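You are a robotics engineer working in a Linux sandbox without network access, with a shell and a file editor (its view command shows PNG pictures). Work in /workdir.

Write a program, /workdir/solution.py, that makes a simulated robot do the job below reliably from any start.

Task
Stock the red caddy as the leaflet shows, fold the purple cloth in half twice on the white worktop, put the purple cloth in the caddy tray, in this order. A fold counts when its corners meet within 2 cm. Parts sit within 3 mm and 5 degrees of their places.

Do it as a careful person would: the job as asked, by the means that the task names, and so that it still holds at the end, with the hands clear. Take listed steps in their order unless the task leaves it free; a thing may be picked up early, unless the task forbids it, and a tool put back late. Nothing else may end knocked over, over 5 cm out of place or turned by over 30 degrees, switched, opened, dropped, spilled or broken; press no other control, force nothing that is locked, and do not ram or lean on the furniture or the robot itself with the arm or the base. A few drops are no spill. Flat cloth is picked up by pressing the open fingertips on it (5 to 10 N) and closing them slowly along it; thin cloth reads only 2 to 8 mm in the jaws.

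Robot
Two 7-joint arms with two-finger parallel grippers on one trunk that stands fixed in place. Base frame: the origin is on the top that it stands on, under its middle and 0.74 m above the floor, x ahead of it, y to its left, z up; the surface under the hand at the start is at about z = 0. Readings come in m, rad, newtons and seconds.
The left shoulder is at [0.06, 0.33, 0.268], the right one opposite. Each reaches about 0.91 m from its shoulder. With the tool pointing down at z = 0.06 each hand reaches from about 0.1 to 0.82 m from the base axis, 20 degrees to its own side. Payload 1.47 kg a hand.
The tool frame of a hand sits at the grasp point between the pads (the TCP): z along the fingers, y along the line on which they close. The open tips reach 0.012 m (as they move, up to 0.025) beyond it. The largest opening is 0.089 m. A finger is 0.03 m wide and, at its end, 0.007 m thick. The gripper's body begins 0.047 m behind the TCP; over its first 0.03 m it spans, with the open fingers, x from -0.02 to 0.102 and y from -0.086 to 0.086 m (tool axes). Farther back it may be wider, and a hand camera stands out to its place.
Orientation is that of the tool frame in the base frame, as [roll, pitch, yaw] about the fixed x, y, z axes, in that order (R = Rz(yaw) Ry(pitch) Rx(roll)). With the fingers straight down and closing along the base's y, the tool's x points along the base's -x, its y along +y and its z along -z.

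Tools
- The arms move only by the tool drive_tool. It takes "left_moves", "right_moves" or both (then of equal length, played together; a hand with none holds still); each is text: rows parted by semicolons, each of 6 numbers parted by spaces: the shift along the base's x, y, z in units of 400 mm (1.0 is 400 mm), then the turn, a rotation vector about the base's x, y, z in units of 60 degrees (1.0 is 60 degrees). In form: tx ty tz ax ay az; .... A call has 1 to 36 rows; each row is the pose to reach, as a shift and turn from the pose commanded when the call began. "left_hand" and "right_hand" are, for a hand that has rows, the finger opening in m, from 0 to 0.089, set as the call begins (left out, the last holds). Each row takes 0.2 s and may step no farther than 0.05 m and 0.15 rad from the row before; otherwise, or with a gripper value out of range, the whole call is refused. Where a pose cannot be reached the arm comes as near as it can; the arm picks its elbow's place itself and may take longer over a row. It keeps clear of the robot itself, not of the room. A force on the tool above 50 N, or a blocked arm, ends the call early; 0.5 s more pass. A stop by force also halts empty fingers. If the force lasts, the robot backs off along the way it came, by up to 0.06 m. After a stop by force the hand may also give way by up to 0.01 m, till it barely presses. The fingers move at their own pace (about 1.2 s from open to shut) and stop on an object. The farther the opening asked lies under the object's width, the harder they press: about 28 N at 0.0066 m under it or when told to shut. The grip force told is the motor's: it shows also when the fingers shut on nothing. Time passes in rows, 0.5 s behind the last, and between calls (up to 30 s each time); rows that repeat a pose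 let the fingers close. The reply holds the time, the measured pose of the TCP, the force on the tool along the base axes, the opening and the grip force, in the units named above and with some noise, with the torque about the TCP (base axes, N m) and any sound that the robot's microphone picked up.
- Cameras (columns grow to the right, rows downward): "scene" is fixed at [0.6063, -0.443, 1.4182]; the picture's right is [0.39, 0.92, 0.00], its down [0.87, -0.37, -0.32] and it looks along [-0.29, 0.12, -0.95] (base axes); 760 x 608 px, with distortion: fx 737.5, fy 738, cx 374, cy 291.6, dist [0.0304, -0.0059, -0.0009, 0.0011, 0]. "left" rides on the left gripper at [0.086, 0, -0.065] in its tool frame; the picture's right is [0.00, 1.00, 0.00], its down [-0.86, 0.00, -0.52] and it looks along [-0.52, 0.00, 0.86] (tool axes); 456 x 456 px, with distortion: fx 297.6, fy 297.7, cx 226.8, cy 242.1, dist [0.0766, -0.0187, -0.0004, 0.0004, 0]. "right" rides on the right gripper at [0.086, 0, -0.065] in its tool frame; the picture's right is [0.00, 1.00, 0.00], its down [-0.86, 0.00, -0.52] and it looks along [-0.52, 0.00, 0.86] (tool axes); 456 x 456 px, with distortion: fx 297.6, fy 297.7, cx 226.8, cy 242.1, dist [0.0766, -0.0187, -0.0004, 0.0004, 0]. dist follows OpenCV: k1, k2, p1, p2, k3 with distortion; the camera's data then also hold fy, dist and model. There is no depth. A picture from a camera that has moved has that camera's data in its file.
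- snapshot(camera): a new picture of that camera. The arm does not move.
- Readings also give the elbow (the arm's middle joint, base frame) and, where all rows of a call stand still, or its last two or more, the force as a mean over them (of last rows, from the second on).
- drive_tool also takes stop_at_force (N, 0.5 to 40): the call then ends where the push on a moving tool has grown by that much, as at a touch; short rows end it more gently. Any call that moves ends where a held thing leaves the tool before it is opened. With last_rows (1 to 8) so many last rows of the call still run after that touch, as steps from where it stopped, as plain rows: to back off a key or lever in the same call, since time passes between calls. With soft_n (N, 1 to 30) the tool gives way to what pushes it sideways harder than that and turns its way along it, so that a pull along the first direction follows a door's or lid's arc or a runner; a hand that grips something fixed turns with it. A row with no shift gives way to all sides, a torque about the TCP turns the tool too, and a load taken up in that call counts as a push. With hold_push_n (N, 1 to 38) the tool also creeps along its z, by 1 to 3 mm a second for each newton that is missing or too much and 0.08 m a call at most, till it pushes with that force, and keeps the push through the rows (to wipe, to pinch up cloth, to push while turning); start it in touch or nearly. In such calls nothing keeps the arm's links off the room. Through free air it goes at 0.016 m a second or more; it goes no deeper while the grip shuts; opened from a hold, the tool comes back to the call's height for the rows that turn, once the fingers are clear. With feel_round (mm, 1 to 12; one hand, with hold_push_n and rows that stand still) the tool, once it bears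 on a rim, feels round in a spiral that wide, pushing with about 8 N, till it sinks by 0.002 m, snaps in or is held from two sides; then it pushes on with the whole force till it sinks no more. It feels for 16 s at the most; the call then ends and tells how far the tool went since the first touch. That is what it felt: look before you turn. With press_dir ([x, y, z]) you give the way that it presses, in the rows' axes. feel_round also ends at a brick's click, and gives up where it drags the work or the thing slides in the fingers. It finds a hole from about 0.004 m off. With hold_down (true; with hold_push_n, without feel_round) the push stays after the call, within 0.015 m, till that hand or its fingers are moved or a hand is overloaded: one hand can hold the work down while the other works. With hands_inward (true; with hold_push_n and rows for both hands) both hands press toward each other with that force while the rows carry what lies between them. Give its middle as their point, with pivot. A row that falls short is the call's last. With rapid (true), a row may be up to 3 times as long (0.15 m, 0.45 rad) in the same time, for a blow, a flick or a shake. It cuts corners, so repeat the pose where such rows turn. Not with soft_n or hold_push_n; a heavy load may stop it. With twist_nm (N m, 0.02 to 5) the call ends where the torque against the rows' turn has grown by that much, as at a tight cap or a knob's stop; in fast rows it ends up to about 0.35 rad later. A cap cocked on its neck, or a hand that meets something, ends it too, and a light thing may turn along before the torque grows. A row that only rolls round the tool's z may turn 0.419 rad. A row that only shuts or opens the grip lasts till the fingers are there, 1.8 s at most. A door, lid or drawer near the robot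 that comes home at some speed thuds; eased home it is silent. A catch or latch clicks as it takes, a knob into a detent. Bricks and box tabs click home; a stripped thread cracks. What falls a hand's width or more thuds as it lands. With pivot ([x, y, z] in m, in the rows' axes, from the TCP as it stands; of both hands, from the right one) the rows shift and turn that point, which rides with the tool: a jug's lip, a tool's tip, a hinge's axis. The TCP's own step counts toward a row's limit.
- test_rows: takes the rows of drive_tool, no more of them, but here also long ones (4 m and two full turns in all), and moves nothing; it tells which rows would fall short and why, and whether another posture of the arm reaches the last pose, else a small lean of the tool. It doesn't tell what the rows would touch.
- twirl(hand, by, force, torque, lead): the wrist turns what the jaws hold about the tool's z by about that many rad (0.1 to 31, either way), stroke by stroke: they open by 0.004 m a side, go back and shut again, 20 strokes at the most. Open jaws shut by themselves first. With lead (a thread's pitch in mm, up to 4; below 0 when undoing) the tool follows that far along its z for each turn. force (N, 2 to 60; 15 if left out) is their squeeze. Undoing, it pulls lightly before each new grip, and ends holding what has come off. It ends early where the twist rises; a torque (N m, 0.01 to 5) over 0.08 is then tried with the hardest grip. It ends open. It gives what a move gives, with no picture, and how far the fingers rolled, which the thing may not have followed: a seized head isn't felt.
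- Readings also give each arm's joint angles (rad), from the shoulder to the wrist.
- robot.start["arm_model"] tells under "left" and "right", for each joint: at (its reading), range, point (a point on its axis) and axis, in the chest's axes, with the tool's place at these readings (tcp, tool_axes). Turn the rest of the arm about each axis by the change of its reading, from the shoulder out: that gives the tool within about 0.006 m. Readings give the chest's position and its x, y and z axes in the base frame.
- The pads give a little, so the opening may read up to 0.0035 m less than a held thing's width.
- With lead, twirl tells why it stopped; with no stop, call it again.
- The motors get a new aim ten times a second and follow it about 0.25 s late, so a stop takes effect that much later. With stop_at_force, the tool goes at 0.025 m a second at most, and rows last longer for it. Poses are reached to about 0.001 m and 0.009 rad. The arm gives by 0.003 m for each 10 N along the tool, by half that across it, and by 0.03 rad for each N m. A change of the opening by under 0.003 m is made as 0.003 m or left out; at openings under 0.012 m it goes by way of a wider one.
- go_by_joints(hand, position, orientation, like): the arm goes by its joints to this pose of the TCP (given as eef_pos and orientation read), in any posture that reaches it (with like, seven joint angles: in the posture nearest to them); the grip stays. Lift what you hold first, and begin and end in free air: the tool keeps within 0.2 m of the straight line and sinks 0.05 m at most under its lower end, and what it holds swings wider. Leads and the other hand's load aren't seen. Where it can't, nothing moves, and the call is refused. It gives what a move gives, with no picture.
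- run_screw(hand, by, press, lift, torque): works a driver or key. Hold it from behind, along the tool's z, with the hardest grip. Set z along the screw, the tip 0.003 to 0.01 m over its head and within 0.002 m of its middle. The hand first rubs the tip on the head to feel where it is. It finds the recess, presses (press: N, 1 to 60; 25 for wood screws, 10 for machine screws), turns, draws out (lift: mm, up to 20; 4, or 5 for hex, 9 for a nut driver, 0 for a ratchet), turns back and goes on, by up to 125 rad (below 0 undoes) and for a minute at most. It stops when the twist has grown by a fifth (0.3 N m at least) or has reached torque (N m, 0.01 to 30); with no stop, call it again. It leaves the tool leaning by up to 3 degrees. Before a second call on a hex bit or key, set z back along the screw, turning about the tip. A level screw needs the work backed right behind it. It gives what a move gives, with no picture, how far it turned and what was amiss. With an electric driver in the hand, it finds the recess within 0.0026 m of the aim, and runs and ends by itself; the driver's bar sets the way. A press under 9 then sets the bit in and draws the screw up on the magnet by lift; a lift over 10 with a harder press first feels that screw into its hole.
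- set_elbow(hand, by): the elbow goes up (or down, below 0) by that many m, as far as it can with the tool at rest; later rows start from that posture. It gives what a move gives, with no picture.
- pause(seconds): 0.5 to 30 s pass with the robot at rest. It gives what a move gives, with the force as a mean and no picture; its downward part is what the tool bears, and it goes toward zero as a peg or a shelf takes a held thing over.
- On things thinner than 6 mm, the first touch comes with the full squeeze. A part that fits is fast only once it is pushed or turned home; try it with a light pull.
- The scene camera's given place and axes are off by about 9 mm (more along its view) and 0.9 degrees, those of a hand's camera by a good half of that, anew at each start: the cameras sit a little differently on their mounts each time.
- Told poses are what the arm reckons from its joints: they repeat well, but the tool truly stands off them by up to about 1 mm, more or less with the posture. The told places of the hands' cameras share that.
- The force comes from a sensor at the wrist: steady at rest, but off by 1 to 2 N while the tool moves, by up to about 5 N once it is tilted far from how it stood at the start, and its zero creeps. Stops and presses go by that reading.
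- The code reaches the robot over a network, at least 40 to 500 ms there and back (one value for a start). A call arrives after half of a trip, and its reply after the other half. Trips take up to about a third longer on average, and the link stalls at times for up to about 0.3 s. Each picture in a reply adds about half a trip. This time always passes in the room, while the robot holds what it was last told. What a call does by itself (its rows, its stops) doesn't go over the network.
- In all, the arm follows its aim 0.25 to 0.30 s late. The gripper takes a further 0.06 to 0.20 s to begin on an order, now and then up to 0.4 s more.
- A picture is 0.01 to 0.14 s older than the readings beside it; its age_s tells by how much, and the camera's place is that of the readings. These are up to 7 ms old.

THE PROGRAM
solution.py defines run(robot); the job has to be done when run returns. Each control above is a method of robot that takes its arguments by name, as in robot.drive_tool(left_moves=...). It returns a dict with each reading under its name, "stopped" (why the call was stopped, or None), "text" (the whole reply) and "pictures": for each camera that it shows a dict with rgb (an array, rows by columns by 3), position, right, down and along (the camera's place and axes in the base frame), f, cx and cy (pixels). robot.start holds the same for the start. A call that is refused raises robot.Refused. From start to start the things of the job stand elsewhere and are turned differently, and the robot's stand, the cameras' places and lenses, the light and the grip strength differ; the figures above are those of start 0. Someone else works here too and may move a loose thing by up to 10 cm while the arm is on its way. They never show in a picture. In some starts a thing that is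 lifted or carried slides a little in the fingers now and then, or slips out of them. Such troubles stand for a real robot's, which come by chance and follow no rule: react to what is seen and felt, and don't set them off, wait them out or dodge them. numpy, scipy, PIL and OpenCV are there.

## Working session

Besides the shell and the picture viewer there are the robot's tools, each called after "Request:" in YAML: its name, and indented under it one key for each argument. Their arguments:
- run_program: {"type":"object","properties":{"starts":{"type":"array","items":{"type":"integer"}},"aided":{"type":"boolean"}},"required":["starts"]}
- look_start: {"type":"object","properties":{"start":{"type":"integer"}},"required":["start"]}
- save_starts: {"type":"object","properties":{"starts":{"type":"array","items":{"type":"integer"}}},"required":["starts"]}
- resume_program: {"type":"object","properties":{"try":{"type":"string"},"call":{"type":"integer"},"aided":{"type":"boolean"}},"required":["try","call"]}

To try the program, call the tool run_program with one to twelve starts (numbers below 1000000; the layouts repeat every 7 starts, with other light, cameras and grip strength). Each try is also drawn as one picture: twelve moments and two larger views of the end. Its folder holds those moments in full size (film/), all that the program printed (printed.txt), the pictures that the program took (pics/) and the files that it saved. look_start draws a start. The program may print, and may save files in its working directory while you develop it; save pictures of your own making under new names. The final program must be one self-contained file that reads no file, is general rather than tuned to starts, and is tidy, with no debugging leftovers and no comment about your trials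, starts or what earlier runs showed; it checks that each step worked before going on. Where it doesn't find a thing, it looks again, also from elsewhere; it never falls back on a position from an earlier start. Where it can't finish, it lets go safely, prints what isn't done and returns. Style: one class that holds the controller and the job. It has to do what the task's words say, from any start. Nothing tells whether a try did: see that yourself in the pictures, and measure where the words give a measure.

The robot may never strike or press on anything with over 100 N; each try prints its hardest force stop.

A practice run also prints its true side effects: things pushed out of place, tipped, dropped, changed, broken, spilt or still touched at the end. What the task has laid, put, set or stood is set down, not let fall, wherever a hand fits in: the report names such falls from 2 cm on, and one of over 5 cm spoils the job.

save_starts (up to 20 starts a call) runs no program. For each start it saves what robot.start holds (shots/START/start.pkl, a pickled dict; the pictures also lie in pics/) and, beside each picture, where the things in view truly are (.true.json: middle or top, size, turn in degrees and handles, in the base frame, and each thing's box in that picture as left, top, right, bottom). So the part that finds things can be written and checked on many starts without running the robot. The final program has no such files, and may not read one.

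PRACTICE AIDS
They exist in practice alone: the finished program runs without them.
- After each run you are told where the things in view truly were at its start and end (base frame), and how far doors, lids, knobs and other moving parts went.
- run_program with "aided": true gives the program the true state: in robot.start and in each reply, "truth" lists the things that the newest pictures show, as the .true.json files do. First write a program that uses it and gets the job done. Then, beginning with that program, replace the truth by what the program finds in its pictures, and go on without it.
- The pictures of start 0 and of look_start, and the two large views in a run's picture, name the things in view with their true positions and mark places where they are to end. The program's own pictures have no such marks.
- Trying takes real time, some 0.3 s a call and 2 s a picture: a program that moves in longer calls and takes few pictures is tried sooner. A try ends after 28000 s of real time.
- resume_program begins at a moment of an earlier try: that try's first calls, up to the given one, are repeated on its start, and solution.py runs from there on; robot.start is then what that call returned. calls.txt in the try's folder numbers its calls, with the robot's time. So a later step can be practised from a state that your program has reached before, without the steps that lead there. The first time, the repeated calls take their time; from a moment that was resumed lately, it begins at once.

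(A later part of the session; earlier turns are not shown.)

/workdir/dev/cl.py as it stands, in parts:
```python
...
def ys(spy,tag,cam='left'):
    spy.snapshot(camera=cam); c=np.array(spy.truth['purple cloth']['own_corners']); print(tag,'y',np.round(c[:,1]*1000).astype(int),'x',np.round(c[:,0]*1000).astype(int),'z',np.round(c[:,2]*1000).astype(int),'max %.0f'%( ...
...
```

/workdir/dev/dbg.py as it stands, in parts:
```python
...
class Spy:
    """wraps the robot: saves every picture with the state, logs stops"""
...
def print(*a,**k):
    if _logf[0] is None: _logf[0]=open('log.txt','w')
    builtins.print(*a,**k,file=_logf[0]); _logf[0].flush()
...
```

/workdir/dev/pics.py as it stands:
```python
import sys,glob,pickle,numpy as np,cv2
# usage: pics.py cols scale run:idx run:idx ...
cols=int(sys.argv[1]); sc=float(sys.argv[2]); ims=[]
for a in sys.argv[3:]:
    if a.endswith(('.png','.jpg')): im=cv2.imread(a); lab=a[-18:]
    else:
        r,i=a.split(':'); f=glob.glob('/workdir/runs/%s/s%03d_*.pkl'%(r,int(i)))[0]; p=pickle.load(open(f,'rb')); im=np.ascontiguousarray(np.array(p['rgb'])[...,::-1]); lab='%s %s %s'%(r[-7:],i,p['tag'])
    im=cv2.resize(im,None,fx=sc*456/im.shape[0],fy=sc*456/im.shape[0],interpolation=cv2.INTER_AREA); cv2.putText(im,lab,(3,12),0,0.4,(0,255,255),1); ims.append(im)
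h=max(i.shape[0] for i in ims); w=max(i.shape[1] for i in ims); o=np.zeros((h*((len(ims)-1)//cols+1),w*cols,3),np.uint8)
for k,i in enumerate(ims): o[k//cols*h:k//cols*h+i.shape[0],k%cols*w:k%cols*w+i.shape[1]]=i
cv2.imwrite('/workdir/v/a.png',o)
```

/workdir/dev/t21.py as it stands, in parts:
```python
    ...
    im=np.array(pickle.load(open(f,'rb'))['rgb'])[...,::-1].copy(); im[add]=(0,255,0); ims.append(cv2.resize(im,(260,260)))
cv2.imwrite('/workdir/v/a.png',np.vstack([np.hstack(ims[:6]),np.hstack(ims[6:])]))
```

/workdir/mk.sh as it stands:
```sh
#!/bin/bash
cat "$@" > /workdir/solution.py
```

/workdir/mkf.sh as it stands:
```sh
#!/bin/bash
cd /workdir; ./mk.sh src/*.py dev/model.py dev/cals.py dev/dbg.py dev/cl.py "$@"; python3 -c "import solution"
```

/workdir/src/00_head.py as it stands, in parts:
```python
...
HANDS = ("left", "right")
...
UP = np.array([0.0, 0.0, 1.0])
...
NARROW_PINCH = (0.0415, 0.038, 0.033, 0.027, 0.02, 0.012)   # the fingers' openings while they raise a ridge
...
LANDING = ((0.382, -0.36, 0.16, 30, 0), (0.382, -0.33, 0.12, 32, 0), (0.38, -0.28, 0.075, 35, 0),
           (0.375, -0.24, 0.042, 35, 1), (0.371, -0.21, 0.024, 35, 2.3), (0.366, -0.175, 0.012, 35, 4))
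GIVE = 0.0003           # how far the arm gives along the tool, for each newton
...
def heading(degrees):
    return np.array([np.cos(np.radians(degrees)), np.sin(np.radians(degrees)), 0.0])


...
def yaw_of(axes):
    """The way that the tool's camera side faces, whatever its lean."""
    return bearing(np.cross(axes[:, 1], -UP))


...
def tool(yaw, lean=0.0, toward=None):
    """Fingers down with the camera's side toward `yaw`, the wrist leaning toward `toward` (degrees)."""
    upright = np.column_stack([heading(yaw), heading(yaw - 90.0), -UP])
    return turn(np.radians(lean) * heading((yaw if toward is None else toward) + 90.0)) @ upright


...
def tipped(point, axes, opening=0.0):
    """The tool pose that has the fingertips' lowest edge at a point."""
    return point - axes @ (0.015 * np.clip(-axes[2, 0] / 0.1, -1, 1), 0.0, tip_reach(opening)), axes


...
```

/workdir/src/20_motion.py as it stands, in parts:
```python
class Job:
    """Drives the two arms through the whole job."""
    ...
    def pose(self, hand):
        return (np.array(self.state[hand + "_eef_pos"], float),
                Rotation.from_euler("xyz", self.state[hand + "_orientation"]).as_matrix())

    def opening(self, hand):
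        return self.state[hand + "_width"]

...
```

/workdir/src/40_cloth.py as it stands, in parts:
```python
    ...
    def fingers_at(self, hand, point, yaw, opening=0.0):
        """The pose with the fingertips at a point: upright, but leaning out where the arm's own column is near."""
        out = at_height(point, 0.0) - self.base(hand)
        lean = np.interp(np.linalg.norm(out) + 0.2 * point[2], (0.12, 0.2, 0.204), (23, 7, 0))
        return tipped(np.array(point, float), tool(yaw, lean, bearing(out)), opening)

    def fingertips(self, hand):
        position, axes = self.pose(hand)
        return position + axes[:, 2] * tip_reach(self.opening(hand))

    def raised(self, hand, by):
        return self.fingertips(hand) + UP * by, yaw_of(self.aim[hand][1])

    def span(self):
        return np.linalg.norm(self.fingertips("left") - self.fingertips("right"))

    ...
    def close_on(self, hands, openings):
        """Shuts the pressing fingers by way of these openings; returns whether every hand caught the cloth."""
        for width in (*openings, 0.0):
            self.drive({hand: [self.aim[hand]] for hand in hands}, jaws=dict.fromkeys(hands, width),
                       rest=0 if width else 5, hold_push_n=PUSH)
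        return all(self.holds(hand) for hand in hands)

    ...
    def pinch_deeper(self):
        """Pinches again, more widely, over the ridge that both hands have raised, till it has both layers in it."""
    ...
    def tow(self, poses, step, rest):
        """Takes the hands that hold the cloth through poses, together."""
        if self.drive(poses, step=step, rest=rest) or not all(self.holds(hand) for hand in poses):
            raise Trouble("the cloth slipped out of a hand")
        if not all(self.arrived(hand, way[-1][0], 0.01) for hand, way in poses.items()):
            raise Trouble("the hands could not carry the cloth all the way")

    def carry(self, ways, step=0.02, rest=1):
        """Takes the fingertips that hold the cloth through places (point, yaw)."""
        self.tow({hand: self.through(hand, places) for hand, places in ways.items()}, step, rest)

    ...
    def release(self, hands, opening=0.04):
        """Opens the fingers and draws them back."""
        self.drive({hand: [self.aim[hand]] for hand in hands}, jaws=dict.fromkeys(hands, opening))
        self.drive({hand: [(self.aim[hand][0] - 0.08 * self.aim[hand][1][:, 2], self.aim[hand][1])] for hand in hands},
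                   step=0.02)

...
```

Request:
run_program:
  starts: [158,159,160,161,162,163,164,165,166,167,168,169]

```text
start 158: the program ran to its end; ended at 680 s after 316 calls; force stops 0; side effects: none; picture: runs/097_start158/film.png
truly, at the start (base frame, m): cleaner can middle [0.342, -0.459, 0.067], turned 99.0 degrees; dye can middle [0.081, -0.7, 0.067], turned 114.0 degrees; developer can middle [0.011, -0.541, 0.067], turned 148.0 degrees; pocket lamp middle [0.145, -0.571, 0.052], turned 84.0 degrees; marking crayon middle [0.195, -0.607, 0.043], turned 69.0 degrees; purple cloth middle [0.227, -0.266, 0.019], its own corners [[0.198, -0.319, 0.001], [0.143, -0.22, 0.001], [0.334, -0.242, 0.001], [0.223, -0.389, 0.002]], 28% lying open; white worktop top [0.044, -0.24, 0.0], turned 90.0 degrees; caddy tray top [0.254, 0.095, 0.004], turned 90.0 degrees; clipboard middle [-0.148, -0.73, 0.009], turned 94.0 degrees; red caddy middle [0.217, 0.095, 0.021], turned 90.0 degrees
truly, at the end (base frame, m): cleaner can middle [0.109, -0.004, 0.071], turned 137.0 degrees; dye can middle [0.109, 0.06, 0.071], turned -35.0 degrees; developer can middle [0.107, 0.157, 0.071], turned -26.0 degrees; pocket lamp middle [0.107, 0.108, 0.056], turned -122.0 degrees; marking crayon middle [0.109, 0.204, 0.047], turned 46.0 degrees; purple cloth middle [0.257, 0.109, 0.008], its own corners [[0.335, 0.032, 0.009], [0.327, 0.033, 0.005], [0.334, 0.041, 0.005], [0.334, 0.035, 0.012]], 27% lying open; white worktop top [0.044, -0.24, 0.0], turned 90.0 degrees; caddy tray top [0.255, 0.095, 0.004], turned 90.0 degrees; red caddy middle [0.217, 0.095, 0.021], turned 90.0 degrees
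Trying again: stopped in row 31 (right hand): the held thing left the tool; the commanded pose is now the measured one
Done: the caddy is stocked, and the folded cloth lies in its tray.

start 159: the program ran to its end; ended at 529 s after 294 calls; force stops 0; side effects: none; picture: runs/097_start159/film.png
truly, at the start (base frame, m): cleaner can middle [0.207, -0.451, 0.067], turned 92.0 degrees; dye can middle [0.094, -0.624, 0.067], turned 150.0 degrees; developer can middle [0.216, -0.559, 0.067], turned 143.0 degrees; pocket lamp middle [0.243, -0.643, 0.052], turned 64.0 degrees; marking crayon middle [0.339, -0.518, 0.043], turned 58.0 degrees; purple cloth middle [0.227, -0.266, 0.019], its own corners [[0.198, -0.319, 0.001], [0.143, -0.22, 0.001], [0.334, -0.242, 0.001], [0.223, -0.389, 0.002]], 28% lying open; white worktop top [0.044, -0.24, 0.0], turned 90.0 degrees; caddy tray top [0.254, 0.095, 0.004], turned 90.0 degrees; red caddy middle [0.217, 0.095, 0.021], turned 90.0 degrees; clipboard middle [-0.148, -0.73, 0.009], turned 94.0 degrees
truly, at the end (base frame, m): cleaner can middle [0.108, -0.003, 0.071], turned 149.0 degrees; dye can middle [0.108, 0.057, 0.071], turned -43.0 degrees; developer can middle [0.109, 0.157, 0.071], turned -78.0 degrees; pocket lamp middle [0.108, 0.108, 0.056], turned -152.0 degrees; marking crayon middle [0.109, 0.204, 0.047], turned 14.0 degrees; purple cloth middle [0.257, 0.108, 0.007], its own corners [[0.328, 0.025, 0.011], [0.334, 0.031, 0.005], [0.337, 0.036, 0.005], [0.331, 0.043, 0.013]], 27% lying open; white worktop top [0.044, -0.24, 0.0], turned 90.0 degrees; caddy tray top [0.255, 0.095, 0.004], turned 90.0 degrees; red caddy middle [0.217, 0.095, 0.021], turned 90.0 degrees
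Done: the caddy is stocked, and the folded cloth lies in its tray.

start 160: the program ran to its end; ended at 636 s after 310 calls; force stops 0; side effects: none; picture: runs/097_start160/film.png
truly, at the start (base frame, m): cleaner can middle [0.228, -0.463, 0.067], turned 131.0 degrees; dye can middle [0.075, -0.676, 0.067], turned 136.0 degrees; developer can middle [0.033, -0.518, 0.067], turned 167.0 degrees; pocket lamp middle [0.115, -0.518, 0.052], turned 96.0 degrees; marking crayon middle [0.355, -0.521, 0.043], turned 116.0 degrees; purple cloth middle [0.227, -0.266, 0.019], its own corners [[0.198, -0.319, 0.001], [0.143, -0.22, 0.001], [0.334, -0.243, 0.001], [0.223, -0.389, 0.002]], 28% lying open; white worktop top [0.044, -0.24, 0.0], turned 90.0 degrees; caddy tray top [0.255, 0.095, 0.004], turned 90.0 degrees; red caddy middle [0.217, 0.095, 0.021], turned 90.0 degrees; clipboard middle [-0.148, -0.73, 0.009], turned 94.0 degrees
truly, at the end (base frame, m): cleaner can middle [0.107, -0.003, 0.071], turned -167.0 degrees; dye can middle [0.108, 0.058, 0.071], turned -53.0 degrees; developer can middle [0.109, 0.156, 0.071], turned 18.0 degrees; pocket lamp middle [0.107, 0.107, 0.056], turned -107.0 degrees; marking crayon middle [0.108, 0.205, 0.047], turned 68.0 degrees; purple cloth middle [0.255, 0.105, 0.008], its own corners [[0.326, 0.017, 0.01], [0.312, 0.017, 0.005], [0.331, 0.034, 0.005], [0.334, 0.036, 0.011]], 27% lying open; white worktop top [0.044, -0.24, 0.0], turned 90.0 degrees; caddy tray top [0.255, 0.095, 0.004], turned 90.0 degrees; red caddy middle [0.217, 0.095, 0.021], turned 90.0 degrees
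Trying again: stopped in row 19 (right hand): the held thing left the tool; the commanded pose is now the measured one
Giving up: the cloth lies in the tray, but its corners don't seem to meet. Not done: fold the cloth twice and put it in the tray.

start 161: the program ran to its end; ended at 544 s after 269 calls; force stops 0; side effects: none; picture: runs/097_start161/film.png
truly, at the start (base frame, m): cleaner can middle [0.195, -0.527, 0.067], turned 83.0 degrees; dye can middle [0.066, -0.681, 0.067], turned 103.0 degrees; developer can middle [0.158, -0.412, 0.067], turned 142.0 degrees; pocket lamp middle [0.325, -0.622, 0.052], turned 75.0 degrees; marking crayon middle [0.267, -0.491, 0.043], turned 96.0 degrees; purple cloth middle [0.227, -0.266, 0.019], its own corners [[0.198, -0.319, 0.001], [0.143, -0.22, 0.001], [0.334, -0.242, 0.001], [0.223, -0.389, 0.002]], 28% lying open; white worktop top [0.044, -0.24, 0.0], turned 90.0 degrees; caddy tray top [0.254, 0.095, 0.004], turned 90.0 degrees; clipboard middle [-0.148, -0.73, 0.009], turned 94.0 degrees; red caddy middle [0.217, 0.095, 0.021], turned 90.0 degrees
truly, at the end (base frame, m): cleaner can middle [0.108, -0.002, 0.071], turned 156.0 degrees; dye can middle [0.109, 0.057, 0.071], turned -84.0 degrees; developer can middle [0.108, 0.156, 0.071], turned -108.0 degrees; pocket lamp middle [0.108, 0.108, 0.056], turned -154.0 degrees; marking crayon middle [0.108, 0.204, 0.047], turned 55.0 degrees; purple cloth middle [0.255, 0.107, 0.008], its own corners [[0.322, 0.017, 0.011], [0.318, 0.02, 0.005], [0.332, 0.039, 0.005], [0.33, 0.037, 0.011]], 27% lying open; white worktop top [0.044, -0.24, 0.0], turned 90.0 degrees; caddy tray top [0.255, 0.095, 0.004], turned 90.0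 degrees; red caddy middle [0.217, 0.095, 0.021], turned 90.0 degrees
Giving up: the cloth lies in the tray, but its corners don't seem to meet. Not done: fold the cloth twice and put it in the tray.

start 162: the program ran to its end; ended at 610 s after 306 calls; force stops 0; side effects: none; picture: runs/097_start162/film.png
truly, at the start (base frame, m): cleaner can middle [0.162, -0.429, 0.067], turned 122.0 degrees; dye can middle [0.072, -0.643, 0.067], turned 143.0 degrees; developer can middle [-0.009, -0.491, 0.067], turned 146.0 degrees; pocket lamp middle [0.207, -0.605, 0.052], turned 119.0 degrees; marking crayon middle [0.259, -0.405, 0.043], turned 79.0 degrees; purple cloth middle [0.227, -0.266, 0.019], its own corners [[0.198, -0.319, 0.001], [0.143, -0.22, 0.001], [0.334, -0.243, 0.001], [0.223, -0.389, 0.002]], 28% lying open; white worktop top [0.044, -0.24, 0.0], turned 90.0 degrees; caddy tray top [0.255, 0.095, 0.004], turned 90.0 degrees; clipboard middle [-0.148, -0.73, 0.009], turned 94.0 degrees; red caddy middle [0.217, 0.095, 0.021], turned 90.0 degrees
truly, at the end (base frame, m): cleaner can middle [0.107, -0.002, 0.071], turned 173.0 degrees; dye can middle [0.108, 0.057, 0.071], turned -45.0 degrees; developer can middle [0.108, 0.156, 0.071], turned -39.0 degrees; pocket lamp middle [0.109, 0.108, 0.056], turned -92.0 degrees; marking crayon middle [0.108, 0.205, 0.047], turned 25.0 degrees; purple cloth middle [0.255, 0.103, 0.008], its own corners [[0.323, 0.012, 0.009], [0.309, 0.013, 0.005], [0.334, 0.034, 0.005], [0.335, 0.036, 0.011]], 28% lying open; white worktop top [0.044, -0.24, 0.0], turned 90.0 degrees; caddy tray top [0.255, 0.095, 0.004], turned 90.0 degrees; red caddy middle [0.217, 0.095, 0.021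], turned 90.0 degrees
Trying again: stopped in row 21 (right hand): the held thing left the tool; the commanded pose is now the measured one
Giving up: the cloth lies in the tray, but its corners don't seem to meet. Not done: fold the cloth twice and put it in the tray.

start 163: the program ran to its end; ended at 556 s after 270 calls; force stops 0; side effects: none; picture: runs/097_start163/film.png
truly, at the start (base frame, m): cleaner can middle [0.177, -0.435, 0.067], turned 121.0 degrees; dye can middle [0.081, -0.662, 0.067], turned 121.0 degrees; developer can middle [0.086, -0.477, 0.067], turned 155.0 degrees; pocket lamp middle [0.163, -0.543, 0.052], turned 89.0 degrees; marking crayon middle [0.228, -0.609, 0.043], turned 125.0 degrees; purple cloth middle [0.227, -0.266, 0.019], its own corners [[0.198, -0.319, 0.001], [0.143, -0.22, 0.001], [0.334, -0.243, 0.001], [0.223, -0.389, 0.002]], 28% lying open; white worktop top [0.044, -0.24, 0.0], turned 90.0 degrees; caddy tray top [0.255, 0.095, 0.004], turned 90.0 degrees; red caddy middle [0.217, 0.095, 0.021], turned 90.0 degrees; clipboard middle [-0.148, -0.73, 0.009], turned 94.0 degrees
truly, at the end (base frame, m): cleaner can middle [0.107, -0.003, 0.071], turned 159.0 degrees; dye can middle [0.108, 0.059, 0.071], turned -69.0 degrees; developer can middle [0.107, 0.156, 0.071], turned -52.0 degrees; pocket lamp middle [0.107, 0.108, 0.056], turned -124.0 degrees; marking crayon middle [0.108, 0.205, 0.047], turned 107.0 degrees; purple cloth middle [0.253, 0.103, 0.008], its own corners [[0.314, 0.008, 0.011], [0.31, 0.011, 0.005], [0.33, 0.036, 0.005], [0.327, 0.035, 0.011]], 28% lying open; white worktop top [0.044, -0.24, 0.0], turned 90.0 degrees; caddy tray top [0.255, 0.095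, 0.004], turned 90.0 degrees; red caddy middle [0.217, 0.095, 0.021], turned 90.0 degrees
Giving up: the cloth lies in the tray, but its corners don't seem to meet. Not done: fold the cloth twice and put it in the tray.

start 164: the program ran to its end; ended at 609 s after 271 calls; force stops 0; side effects: none; picture: runs/097_start164/film.png
truly, at the start (base frame, m): cleaner can middle [0.204, -0.557, 0.067], turned 148.0 degrees; dye can middle [0.108, -0.674, 0.067], turned 88.0 degrees; developer can middle [0.174, -0.39, 0.067], turned 120.0 degrees; pocket lamp middle [0.205, -0.682, 0.052], turned 96.0 degrees; marking crayon middle [0.367, -0.449, 0.043], turned 64.0 degrees; purple cloth middle [0.227, -0.266, 0.019], its own corners [[0.198, -0.319, 0.001], [0.143, -0.22, 0.001], [0.334, -0.242, 0.001], [0.223, -0.389, 0.002]], 28% lying open; white worktop top [0.044, -0.24, 0.0], turned 90.0 degrees; caddy tray top [0.254, 0.095, 0.004], turned 90.0 degrees; clipboard middle [-0.148, -0.73, 0.009], turned 94.0 degrees; red caddy middle [0.217, 0.095, 0.021], turned 90.0 degrees
truly, at the end (base frame, m): cleaner can middle [0.108, -0.002, 0.071], turned -139.0 degrees; dye can middle [0.108, 0.057, 0.071], turned -107.0 degrees; developer can middle [0.108, 0.156, 0.071], turned -140.0 degrees; pocket lamp middle [0.108, 0.108, 0.056], turned -113.0 degrees; marking crayon middle [0.109, 0.204, 0.047], turned 6.0 degrees; purple cloth middle [0.26, 0.106, 0.008], its own corners [[0.339, 0.031, 0.011], [0.335, 0.032, 0.005], [0.34, 0.041, 0.005], [0.338, 0.034, 0.013]], 26% lying open; white worktop top [0.044, -0.24, 0.0], turned 90.0 degrees; caddy tray top [0.255, 0.095, 0.004], turned 90.0 degrees; red caddy middle [0.217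, 0.095, 0.021], turned 90.0 degrees
Done: the caddy is stocked, and the folded cloth lies in its tray.

start 165: the program ran to its end; ended at 762 s after 438 calls; force stops 0; side effects: none; picture: runs/097_start165/film.png
truly, at the start (base frame, m): cleaner can middle [0.342, -0.459, 0.067], turned 99.0 degrees; dye can middle [0.081, -0.7, 0.067], turned 114.0 degrees; developer can middle [0.011, -0.541, 0.067], turned 148.0 degrees; pocket lamp middle [0.145, -0.571, 0.052], turned 84.0 degrees; marking crayon middle [0.195, -0.607, 0.043], turned 69.0 degrees; purple cloth middle [0.227, -0.266, 0.019], its own corners [[0.198, -0.319, 0.001], [0.143, -0.22, 0.001], [0.334, -0.243, 0.001], [0.223, -0.389, 0.002]], 28% lying open; white worktop top [0.044, -0.24, 0.0], turned 90.0 degrees; caddy tray top [0.255, 0.095, 0.004], turned 90.0 degrees; clipboard middle [-0.148, -0.73, 0.009], turned 94.0 degrees; red caddy middle [0.217, 0.095, 0.021], turned 90.0 degrees
truly, at the end (base frame, m): cleaner can middle [0.107, -0.002, 0.071], turned -61.0 degrees; dye can middle [0.108, 0.057, 0.071], turned -41.0 degrees; developer can middle [0.108, 0.157, 0.071], turned -26.0 degrees; pocket lamp middle [0.109, 0.108, 0.056], turned -130.0 degrees; marking crayon middle [0.107, 0.205, 0.047], turned -96.0 degrees; purple cloth middle [0.256, 0.105, 0.008], its own corners [[0.326, 0.017, 0.012], [0.32, 0.019, 0.005], [0.335, 0.037, 0.005], [0.335, 0.037, 0.011]], 27% lying open; white worktop top [0.044, -0.24, 0.0], turned 90.0 degrees; caddy tray top [0.255, 0.095, 0.004], turned 90.0 degrees; red caddy middle [0.217, 0.095, 0.021], turned 90.0 degrees
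Trying again: stopped in row 9 (right hand): the held thing left the tool; the commanded pose is now the measured one
Trying again: stopped in row 15 (right hand): the held thing left the tool; the commanded pose is now the measured one
Trying again: stopped in row 10 (right hand): the held thing left the tool; the commanded pose is now the measured one
Trying again: the right hand could not get to its place
Giving up: the cloth lies in the tray, but its corners don't seem to meet. Not done: fold the cloth twice and put it in the tray.

start 166: the program ran to its end; ended at 772 s after 395 calls; force stops 0; side effects: none; picture: runs/097_start166/film.png
truly, at the start (base frame, m): cleaner can middle [0.207, -0.451, 0.067], turned 92.0 degrees; dye can middle [0.094, -0.624, 0.067], turned 150.0 degrees; developer can middle [0.216, -0.559, 0.067], turned 143.0 degrees; pocket lamp middle [0.243, -0.643, 0.052], turned 64.0 degrees; purple cloth middle [0.227, -0.266, 0.019], its own corners [[0.198, -0.319, 0.001], [0.143, -0.22, 0.001], [0.334, -0.242, 0.001], [0.223, -0.389, 0.002]], 28% lying open; white worktop top [0.044, -0.24, 0.0], turned 90.0 degrees; caddy tray top [0.254, 0.095, 0.004], turned 90.0 degrees; clipboard middle [-0.148, -0.73, 0.009], turned 94.0 degrees; red caddy middle [0.217, 0.095, 0.021], turned 90.0 degrees
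truly, at the end (base frame, m): cleaner can middle [0.107, -0.003, 0.071], turned 141.0 degrees; dye can middle [0.108, 0.057, 0.071], turned -6.0 degrees; developer can middle [0.108, 0.157, 0.071], turned -63.0 degrees; pocket lamp middle [0.108, 0.108, 0.056], turned -152.0 degrees; marking crayon middle [0.108, 0.205, 0.047], turned 15.0 degrees; purple cloth middle [0.254, 0.103, 0.008], its own corners [[0.315, 0.007, 0.012], [0.311, 0.01, 0.005], [0.331, 0.035, 0.005], [0.328, 0.031, 0.012]], 28% lying open; white worktop top [0.044, -0.24, 0.0], turned 90.0 degrees; caddy tray top [0.254, 0.095, 0.004], turned 90.0 degrees; red caddy middle [0.217, 0.095, 0.021], turned 90.0 degrees
Trying again: stopped in row 5 (right hand): the held thing left the tool; the commanded pose is now the measured one
Trying again: stopped in row 7 (right hand): the held thing left the tool; the commanded pose is now the measured one
Trying again: the developer can slid in the fingers
Giving up: the cloth lies in the tray, but its corners don't seem to meet. Not done: fold the cloth twice and put it in the tray.

start 167: the program ran to its end; ended at 878 s after 487 calls; force stops 0; side effects: none; picture: runs/097_start167/film.png
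truly, at the start (base frame, m): cleaner can middle [0.228, -0.463, 0.067], turned 131.0 degrees; dye can middle [0.075, -0.676, 0.067], turned 136.0 degrees; developer can middle [0.033, -0.518, 0.067], turned 167.0 degrees; pocket lamp middle [0.115, -0.518, 0.052], turned 96.0 degrees; marking crayon middle [0.355, -0.521, 0.043], turned 116.0 degrees; purple cloth middle [0.227, -0.266, 0.019], its own corners [[0.198, -0.319, 0.001], [0.143, -0.22, 0.001], [0.334, -0.243, 0.001], [0.223, -0.389, 0.002]], 28% lying open; white worktop top [0.044, -0.24, 0.0], turned 90.0 degrees; clipboard middle [-0.148, -0.73, 0.009], turned 94.0 degrees; red caddy middle [0.217, 0.095, 0.021], turned 90.0 degrees
truly, at the end (base frame, m): cleaner can middle [0.107, -0.005, 0.071], turned -171.0 degrees; dye can middle [0.107, 0.055, 0.071], turned -52.0 degrees; developer can middle [0.108, 0.154, 0.071], turned -26.0 degrees; pocket lamp middle [0.106, 0.105, 0.056], turned -107.0 degrees; marking crayon middle [0.107, 0.203, 0.047], turned 129.0 degrees; purple cloth middle [0.257, 0.111, 0.007], its own corners [[0.335, 0.035, 0.011], [0.332, 0.037, 0.005], [0.337, 0.044, 0.005], [0.335, 0.037, 0.012]], 26% lying open; white worktop top [0.044, -0.24, 0.0], turned 90.0 degrees; caddy tray top [0.254, 0.093, 0.004], turned 90.0 degrees; red caddy middle [0.216, 0.093, 0.021], turned 90.0 degrees
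Trying again: stopped in row 5 (right hand): the held thing left the tool; the commanded pose is now the measured one
Trying again: stopped in row 25 (right hand): the held thing left the tool; the commanded pose is now the measured one
Trying again: the crayon was not between the fingers
Trying again: stopped in row 15 (right hand): the held thing left the tool; the commanded pose is now the measured one
Trying again: the right hand could not get to its place
Done: the caddy is stocked, and the folded cloth lies in its tray.

start 168: the program ran to its end; ended at 514 s after 278 calls; force stops 0; side effects: none; picture: runs/097_start168/film.png
truly, at the start (base frame, m): cleaner can middle [0.195, -0.527, 0.067], turned 83.0 degrees; dye can middle [0.066, -0.681, 0.067], turned 103.0 degrees; developer can middle [0.158, -0.412, 0.067], turned 142.0 degrees; pocket lamp middle [0.324, -0.622, 0.052], turned 75.0 degrees; marking crayon middle [0.267, -0.491, 0.043], turned 96.0 degrees; purple cloth middle [0.227, -0.266, 0.019], its own corners [[0.198, -0.319, 0.001], [0.143, -0.22, 0.001], [0.334, -0.243, 0.001], [0.223, -0.389, 0.002]], 28% lying open; white worktop top [0.044, -0.24, 0.0], turned 90.0 degrees; caddy tray top [0.255, 0.095, 0.004], turned 90.0 degrees; clipboard middle [-0.148, -0.73, 0.009], turned 94.0 degrees; red caddy middle [0.217, 0.095, 0.021], turned 90.0 degrees
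truly, at the end (base frame, m): cleaner can middle [0.107, -0.004, 0.071], turned 156.0 degrees; dye can middle [0.108, 0.057, 0.071], turned -84.0 degrees; developer can middle [0.108, 0.156, 0.071], turned -112.0 degrees; pocket lamp middle [0.107, 0.107, 0.056], turned -153.0 degrees; marking crayon middle [0.108, 0.204, 0.047], turned 55.0 degrees; purple cloth middle [0.259, 0.104, 0.007], its own corners [[0.339, 0.029, 0.011], [0.333, 0.031, 0.005], [0.338, 0.036, 0.005], [0.338, 0.029, 0.012]], 26% lying open; white worktop top [0.044, -0.24, 0.0], turned 90.0 degrees; caddy tray top [0.255, 0.095, 0.004], turned 90.0 degrees; red caddy middle [0.217, 0.095, 0.021], turned 90.0 degrees
Done: the caddy is stocked, and the folded cloth lies in its tray.

start 169: the program ran to its end; ended at 661 s after 309 calls; force stops 0; side effects: none; picture: runs/097_start169/film.png
truly, at the start (base frame, m): cleaner can middle [0.162, -0.429, 0.067], turned 122.0 degrees; dye can middle [0.072, -0.643, 0.067], turned 143.0 degrees; developer can middle [-0.009, -0.491, 0.067], turned 146.0 degrees; pocket lamp middle [0.207, -0.605, 0.052], turned 119.0 degrees; marking crayon middle [0.259, -0.405, 0.043], turned 79.0 degrees; purple cloth middle [0.227, -0.266, 0.019], its own corners [[0.198, -0.319, 0.001], [0.143, -0.22, 0.001], [0.334, -0.242, 0.001], [0.223, -0.389, 0.002]], 28% lying open; white worktop top [0.044, -0.24, 0.0], turned 90.0 degrees; caddy tray top [0.254, 0.095, 0.004], turned 90.0 degrees; red caddy middle [0.217, 0.095, 0.021], turned 90.0 degrees; clipboard middle [-0.148, -0.73, 0.009], turned 94.0 degrees
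truly, at the end (base frame, m): cleaner can middle [0.109, -0.003, 0.071], turned 177.0 degrees; dye can middle [0.107, 0.059, 0.071], turned -7.0 degrees; developer can middle [0.109, 0.157, 0.071], turned -59.0 degrees; pocket lamp middle [0.108, 0.108, 0.056], turned -86.0 degrees; marking crayon middle [0.107, 0.204, 0.047], turned 23.0 degrees; purple cloth middle [0.26, 0.103, 0.007], its own corners [[0.342, 0.029, 0.01], [0.334, 0.03, 0.005], [0.339, 0.036, 0.005], [0.339, 0.03, 0.012]], 26% lying open; white worktop top [0.044, -0.24, 0.0], turned 90.0 degrees; caddy tray top [0.255, 0.095, 0.004], turned 90.0 degrees; red caddy middle [0.217, 0.095, 0.021], turned 90.0 degrees
Trying again: stopped in row 16 (right hand): the held thing left the tool; the commanded pose is now the measured one
Done: the caddy is stocked, and the folded cloth lies in its tray.
```

```bash
cd /workdir && ls runs/097_start163/pics | tail -12 | tr '\n' ' '; echo; cat runs/097_start163/pics/$(ls runs/097_start163/pics | grep json | tail -1) | head -c 900; echo; tail -75 runs/097_start163/calls.txt | awk '{printf "%s:%s:%s ",$1,$2,substr($4,1,5)}'; echo; for n in 158 159 160 161 162 163 164 165 166 167 168 169; do echo -n "$n: "; tac runs/097_start$n/calls.txt | awk '/snapshot/{k++; if(k<=4) printf "%s ", $1}'; echo; done
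```

```text
199_left.json 199_left.png 200_right.json 200_right.png 209_right.json 209_right.png 253_right.json 253_right.png 299_right.json 299_right.png 313_right.json 313_right.png 
{"position": [0.3763, 0.1009, 0.3451], "right": [-0.0003, -1.0, 0.0029], "down": [-0.92, 0.0014, 0.392], "along": [-0.392, -0.0025, -0.92], "f": 297.6, "cx": 226.8, "cy": 242.1, "fy": 297.7, "dist": [0.0766, -0.0187, -0.0004, 0.0004, 0], "model": "radial", "age_s": 0.018}
195:389.3:drive 196:390.9:drive 197:392.5:drive 198:399.3:drive 199:400.2:drive 200:404.2:go_by 201:406.7:drive 202:408.4:drive 203:410.0:drive 204:416.7:drive 205:419.9:drive 206:423.0:drive 207:428.2:drive 208:429.7:drive 209:431.3:drive 210:432.4:drive 211:436.4:go_by 212:437.9:drive 213:439.9:go_by 214:440.1:snaps 215:441.2:drive 216:443.6:go_by 217:444.6:drive 218:447.7:go_by 219:450.5:drive 220:452.0:drive 221:453.6:drive 222:454.5:drive 223:458.5:go_by 224:460.6:drive 225:462.2:drive 226:463.8:drive 227:465.3:drive 228:466.6:drive 229:468.5:drive 230:469.7:drive 231:471.1:drive 232:477.8:drive 233:478.8:drive 234:480.5:drive 235:481.8:drive 236:483.3:drive 237:484.7:drive 238:486.2:drive 239:487.6:drive 240:489.2:drive 241:491.1:drive 242:492.3:drive 243:493.7:drive 244:494.8:drive 245:496.0:drive 246:502.8:drive 247:505.9:drive 248:509.0:drive 249:514.8:drive 250:516.1:drive 251:517.8:drive 252:519.0:drive 253:521.9:go_by 254:523.3:drive 255:527.3:go_by 256:527.5:snaps 257:528.6:drive 258:530.2:go_by 259:533.0:drive 260:534.6:drive 261:536.1:drive 262:538.9:drive 263:546.8:drive 264:548.7:drive 265:550.3:drive 266:552.2:drive 267:553.7:drive 268:555.2:go_by 269:555.4:snaps 
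158: 316 303 261 221 
159: 294 281 225 185 
160: 310 297 255 215 
161: 269 256 214 174 
162: 306 293 251 211 
163: 269 256 214 174 
164: 270 257 215 175 
165: 438 425 383 343 
166: 395 382 340 300 
167: 486 473 431 391 
168: 278 265 223 183 
169: 309 296 254 214 
```

```bash
cd /workdir && cat > dev/lastp.py <<'EOF'
import sys,glob,cv2,numpy as np
# usage: lastp.py run k(from end, 1=last) cols scale starts...
run,k,cols,sc=sys.argv[1],int(sys.argv[2]),int(sys.argv[3]),float(sys.argv[4]); ims=[]
for n in sys.argv[5:]:
    f=sorted(glob.glob(f'/workdir/runs/{run}_start{n}/pics/*.png'))[-k]; im=cv2.imread(f)[30:330,60:400]
    im=cv2.resize(im,None,fx=sc,fy=sc,interpolation=cv2.INTER_CUBIC); cv2.putText(im,n,(3,14),0,0.5,(0,0,0),1); ims.append(im)
h,w=ims[0].shape[:2]; o=np.zeros((h*((len(ims)-1)//cols+1),w*cols,3),np.uint8)
for k,i in enumerate(ims): o[k//cols*h:k//cols*h+h,k%cols*w:k%cols*w+w]=i
cv2.imwrite('/workdir/v/a.png',o)
EOF
python3 dev/lastp.py 097 2 4 1.1 158 159 164 167 168 169 160 161 162 163 165 166
```

```text
(no output)
```

View /workdir/v/a.png

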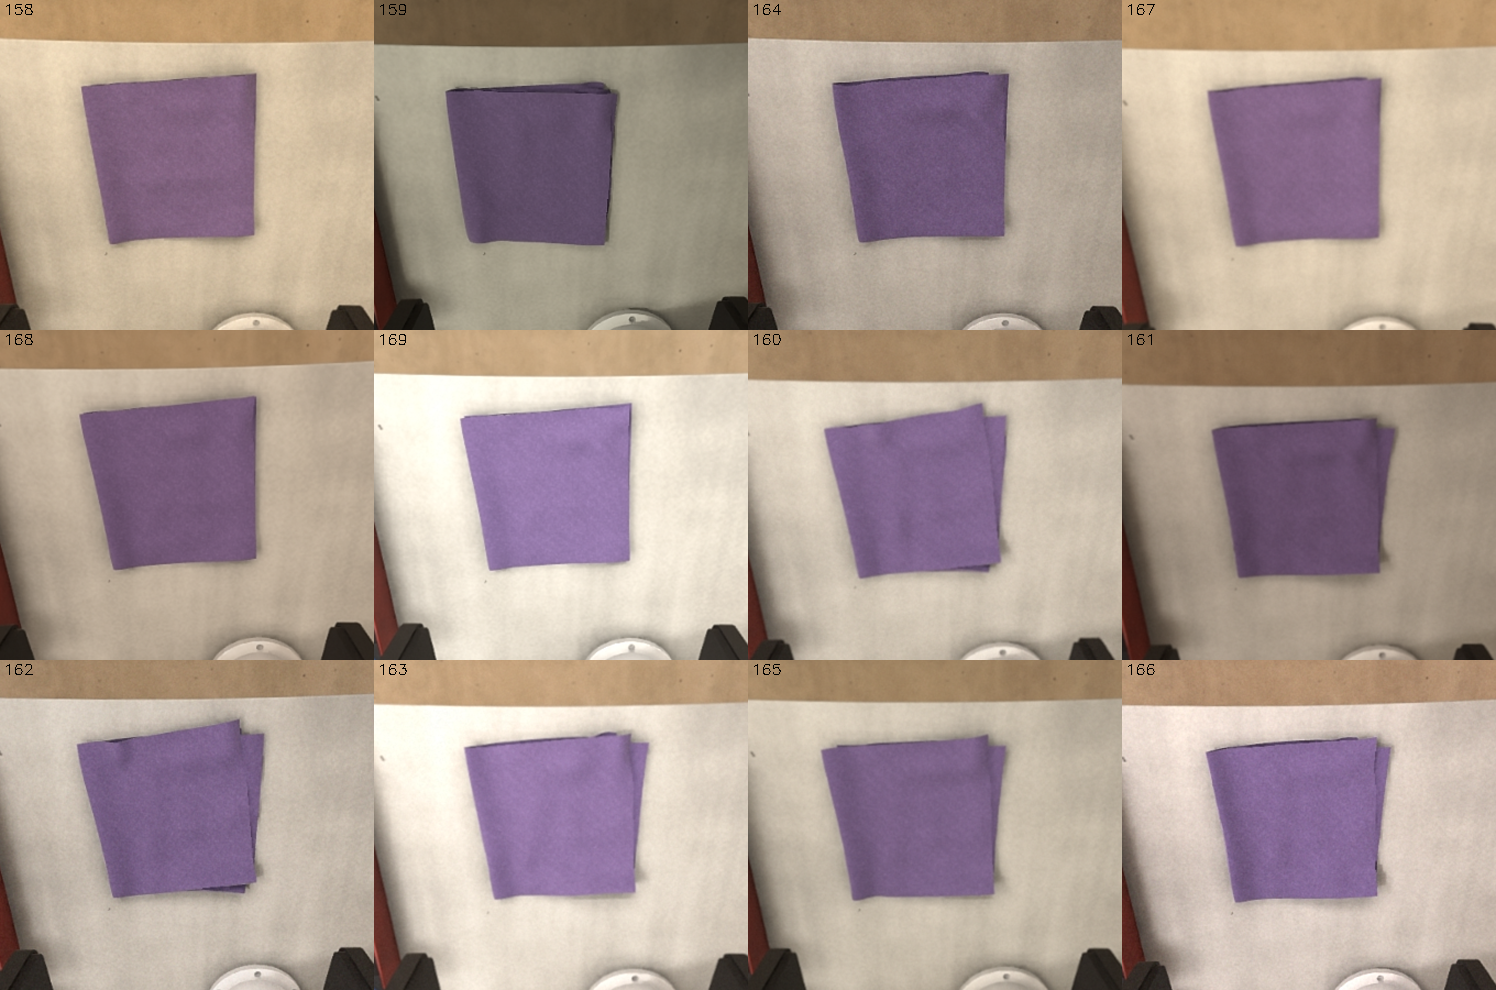

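```bash
cd /workdir && for d in runs/096_*; do echo "$(basename $d | cut -c10-) $(grep KIND $d/log.txt | cut -c6-)"; grep "^F2" $d/log.txt | grep -v "open\|first" | cut -c1-150 | sed 's/  */ /g'; done
```

```text
1257 {'w2': 0.052}
F2 strip y [-394. -83. -79. -391.] x [393 399 402 394] seen [-392. -77.7 -386.8 -74.6]
F2 s27 shut w 4.7 3.6 y [-379 -124 -120 -377] x [392 406 408 393] z [2 5 7 3] max 260
F2 s28 hang w 4.7 3.6 y [-254 -243 -240 -256] x [398 394 397 399] z [32 36 38 34] max 17
1264 {'w2': 0.056}
F2 strip y [-393. -80. -76. -388.] x [393 395 398 395] seen [-390.5 -76.7 -387.2 -73.8]
F2 s27 shut w 5.3 3.6 y [-381 -124 -119 -375] x [386 397 400 387] z [1 5 7 3] max 262
F2 s28 hang w 5.3 3.6 y [-256 -246 -245 -257] x [395 379 384 394] z [30 35 35 35] max 20
F2 end y [-305 -303 -299 -300] x [388 369 374 389] z [1 1 1 3] max 20
1271 {'w2': 0.06}
F2 strip y [-395. -84. -80. -389.] x [391 396 398 395] seen [-392.5 -77.1 -387.2 -74.4]
F2 s27 shut w 4.5 3.6 y [-379 -124 -120 -373] x [380 397 398 383] z [ 1 6 11 2] max 260
F2 s28 hang w 4.5 3.6 y [-249 -242 -237 -250] x [384 391 394 384] z [33 36 39 36] max 17
F2 end y [-306 -301 -293 -305] x [374 378 385 373] z [6 1 1 8] max 18
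1278 {'w2': 0.064}
F2 strip y [-396. -84. -77. -389.] x [392 397 400 395] seen [-392.3 -75.5 -386.3 -73.2]
F2 s27 shut w 5.1 4.4 y [-379 -122 -117 -372] x [382 397 400 385] z [1 5 7 2] max 263
1285 {'w2': 0.07}
F2 strip y [-395. -83. -80. -391.] x [393 398 400 393] seen [-391.3 -77.8 -387.3 -74.5]
1292 {'w2': 0.056, 'dy2': -0.002}
F2 strip y [-396. -86. -82. -390.] x [391 399 400 394] seen [-392.9 -80.3 -389.2 -74. ]
F2 s28 shut w 4.4 3.6 y [-384 -126 -122 -378] x [384 400 401 387] z [ 1 6 11 2] max 263
F2 s29 hang w 4.4 3.6 y [-253 -244 -242 -254] x [398 393 397 397] z [31 35 35 36] max 12
F2 end y [-303 -303 -294 -300] x [393 383 390 393] z [3 1 1 5] max 11
1299 {'w2': 0.06, 'dy2': -0.002}
F2 strip y [-393. -83. -80. -388.] x [393 400 403 395] seen [-391.4 -78. -386.4 -73.8]
F2 s27 shut w 5.1 6.4 y [-382 -130 -132 -378] x [386 404 409 389] z [1 5 8 2] max 253
F2 s28 hang w 5.1 5.1 y [-259 -247 -249 -260] x [392 385 400 393] z [31 35 48 35] max 21
F2 end y [-306 -303 -283 -304] x [382 375 389 383] z [5 1 1 7] max 24
1306 {'w2': 0.064, 'dy2': -0.002}
F2 strip y [-396. -84. -80. -388.] x [391 397 400 395] seen [-392.8 -77.4 -386.4 -74.9]
F2 s27 shut w 4.0 4.0 y [-374 -136 -132 -365] x [388 402 404 393] z [1 5 7 2] max 243
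F2 s28 hang w 4.0 4.0 y [-254 -245 -246 -253] x [386 392 397 398] z [32 49 52 52] max 24
F2 end y [-306 -292 -284 -289] x [377 377 383 384] z [5 1 1 8] max 23
1313 {'w2': 0.052, 'dy2': -0.002}
F2 strip y [-394. -85. -80. -390.] x [394 400 404 396] seen [-391. -79.6 -388.4 -73.7]
1320 {'w2': 0.056, 's': 0.0}
F2 strip y [-393. -79. -76. -390.] x [393 391 394 394] seen [-391.3 -75. -387.4 -73.8]
F2 s27 shut w 4.8 3.6 y [-371 -112 -109 -368] x [388 398 401 389] z [1 6 8 3] max 262
F2 s28 hang w 4.8 3.6 y [-243 -233 -232 -244] x [402 395 398 399] z [31 36 38 33] max 14
1327 {'w2': 0.06, 'w': 0.036, 's': 0.0}
F2 strip y [-394. -79. -75. -388.] x [393 390 391 395] seen [-391.4 -75. -388. -75. ]
F2 s27 shut w 4.5 4.8 y [-370 -114 -109 -365] x [384 393 395 387] z [ 1 8 11 3] max 261
F2 s28 hang w 4.5 4.5 y [-241 -229 -227 -242] x [392 381 386 392] z [30 36 37 36] max 17
1334 {'w2': 0.056, 'quick': 1}
F2 strip y [-396. -83. -77. -390.] x [393 395 396 395] seen [-393.2 -76. -387.9 -76. ]
F2 s27 shut w 4.5 3.5 y [-376 -119 -117 -366] x [392 398 401 397] z [1 5 8 2] max 259
F2 s28 hang w 4.5 3.5 y [-247 -236 -236 -244] x [401 384 394 408] z [32 30 37 50] max 32
```

```bash
cd /workdir && cat > dev/g0.py <<'EOF'
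import os,re
def begin(robot):
    spy=Spy(robot); j=Job(spy)
    for h in HANDS:
        p,a=j.pose(h); j.aim[h]=(p-UP*GIVE*j.state[h+'_ft_force'][2],a)
    def sh(tag,cam='left'):
        spy.tag=tag; ys(spy,'s%d '%spy.n+tag+' w %.1f %.1f'%(j.opening('left')*1000,j.opening('right')*1000),cam)
    print('tips',np.round(j.fingertips('left')*1000,1),np.round(j.fingertips('right')*1000,1),'yaw',[round(yaw_of(j.pose(h)[1]),1) for h in HANDS])
    return spy,j,sh
def land(j,sh,span,landing=LANDING,mid=True):
    poses={h:[] for h in HANDS}
    for x,y,z,lean,ahead in landing:
        point=np.array([x,y,z]); poses['left'].append(tipped(point,tool(0,lean,90))); poses['right'].append(j.fingers_at('right',point-span*heading(ahead),180))
    j.tow({h:w[:1] for h,w in poses.items()},0.02,4)
    if mid: sh('turned')
    j.tow({h:w[1:] for h,w in poses.items()},0.012,2)
    if mid: sh('landed')
    j.release(HANDS,0.022); sh('END')
EOF
cat > dev/g1.py <<'EOF'
def run(robot):
    spy,j,sh=begin(robot); sh('pressed')
    j.close_on(HANDS,NARROW_PINCH[1:]); sh('first')
    j.pinch_deeper(); sh('shut')
    j.carry({h:[j.raised(h,0.03)] for h in HANDS},0.018); sh('30')
    j.carry({h:[j.raised(h,0.136)] for h in HANDS},0.018,rest=2); sh('hang')
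    land(j,sh,j.span())
EOF
./mkf.sh dev/g0.py dev/g1.py
```

```text
(no output)
```

Request:
resume_program:
  try: "097_start163"
  call: 226
  aided: true

```text
start 163: the program ran to its end; ended at 525 s after 34 calls; force stops 0; side effects: none; picture: runs/098_start163/film.png
truly, at the start (base frame, m): cleaner can middle [0.177, -0.435, 0.067], turned 121.0 degrees; dye can middle [0.081, -0.662, 0.067], turned 121.0 degrees; developer can middle [0.086, -0.477, 0.067], turned 155.0 degrees; pocket lamp middle [0.163, -0.543, 0.052], turned 89.0 degrees; marking crayon middle [0.228, -0.609, 0.043], turned 125.0 degrees; purple cloth middle [0.227, -0.266, 0.019], its own corners [[0.198, -0.319, 0.001], [0.143, -0.22, 0.001], [0.334, -0.243, 0.001], [0.223, -0.389, 0.002]], 28% lying open; white worktop top [0.044, -0.24, 0.0], turned 90.0 degrees; caddy tray top [0.255, 0.095, 0.004], turned 90.0 degrees; red caddy middle [0.217, 0.095, 0.021], turned 90.0 degrees; clipboard middle [-0.148, -0.73, 0.009], turned 94.0 degrees
truly, at the end (base frame, m): cleaner can middle [0.107, -0.003, 0.071], turned 159.0 degrees; dye can middle [0.108, 0.059, 0.071], turned -69.0 degrees; developer can middle [0.107, 0.156, 0.071], turned -52.0 degrees; pocket lamp middle [0.107, 0.108, 0.056], turned -124.0 degrees; marking crayon middle [0.108, 0.205, 0.047], turned 107.0 degrees; purple cloth middle [0.306, -0.235, 0.005], its own corners [[0.375, -0.32, 0.006], [0.385, -0.302, 0.001], [0.387, -0.296, 0.001], [0.383, -0.304, 0.007]], 27% lying open; white worktop top [0.044, -0.24, 0.0], turned 90.0 degrees; caddy tray top [0.255, 0.095, 0.004], turned 90.0 degrees; red caddy middle [0.217, 0.095, 0.021], turned 90.0 degrees; leaflet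 middle [-0.165, -0.213, 0.133], turned 87.0 degrees
```

```bash
cd /workdir; d=$(ls -d runs/* | tail -1); echo $d; cat $d/log.txt | sed 's/  */ /g'
```

```text
runs/098_start163
tips [ 384.4 -234.3 4.6] [ 254.2 -231.1 3.1] yaw [-0.8, 179.2]
s0 pressed w 39.7 41.6 y [-394 -83 -80 -388] x [393 397 398 394] z [1 6 9 2] max 314
s1 first w 2.9 2.6 y [-383 -99 -96 -376] x [392 401 403 394] z [ 1 7 10 3] max 287
s2 shut w 4.5 3.5 y [-375 -112 -109 -366] x [389 402 404 391] z [ 1 7 10 2] max 267
s3 30 w 4.5 3.5 y [-369 -116 -112 -359] x [389 400 402 391] z [ 1 8 10 2] max 257
s4 hang w 4.5 3.5 y [-236 -232 -228 -236] x [380 394 396 387] z [16 32 35 34] max 26
s5 turned w 4.5 3.5 y [-362 -357 -353 -363] x [378 391 392 389] z [ 9 26 27 31] max 25
s6 landed w 4.5 3.5 y [-320 -302 -296 -304] x [375 385 388 383] z [6 1 1 7] max 28
s7 END w 21.8 21.8 y [-320 -302 -296 -304] x [375 385 387 383] z [6 1 1 7] max 27
```

```bash
cd /workdir && python3 dev/pics.py 3 1.1 098_start163:0 098_start163:1 098_start163:2 098_start163:3 098_start163:4 098_start163:6
```

```text
(no output)
```

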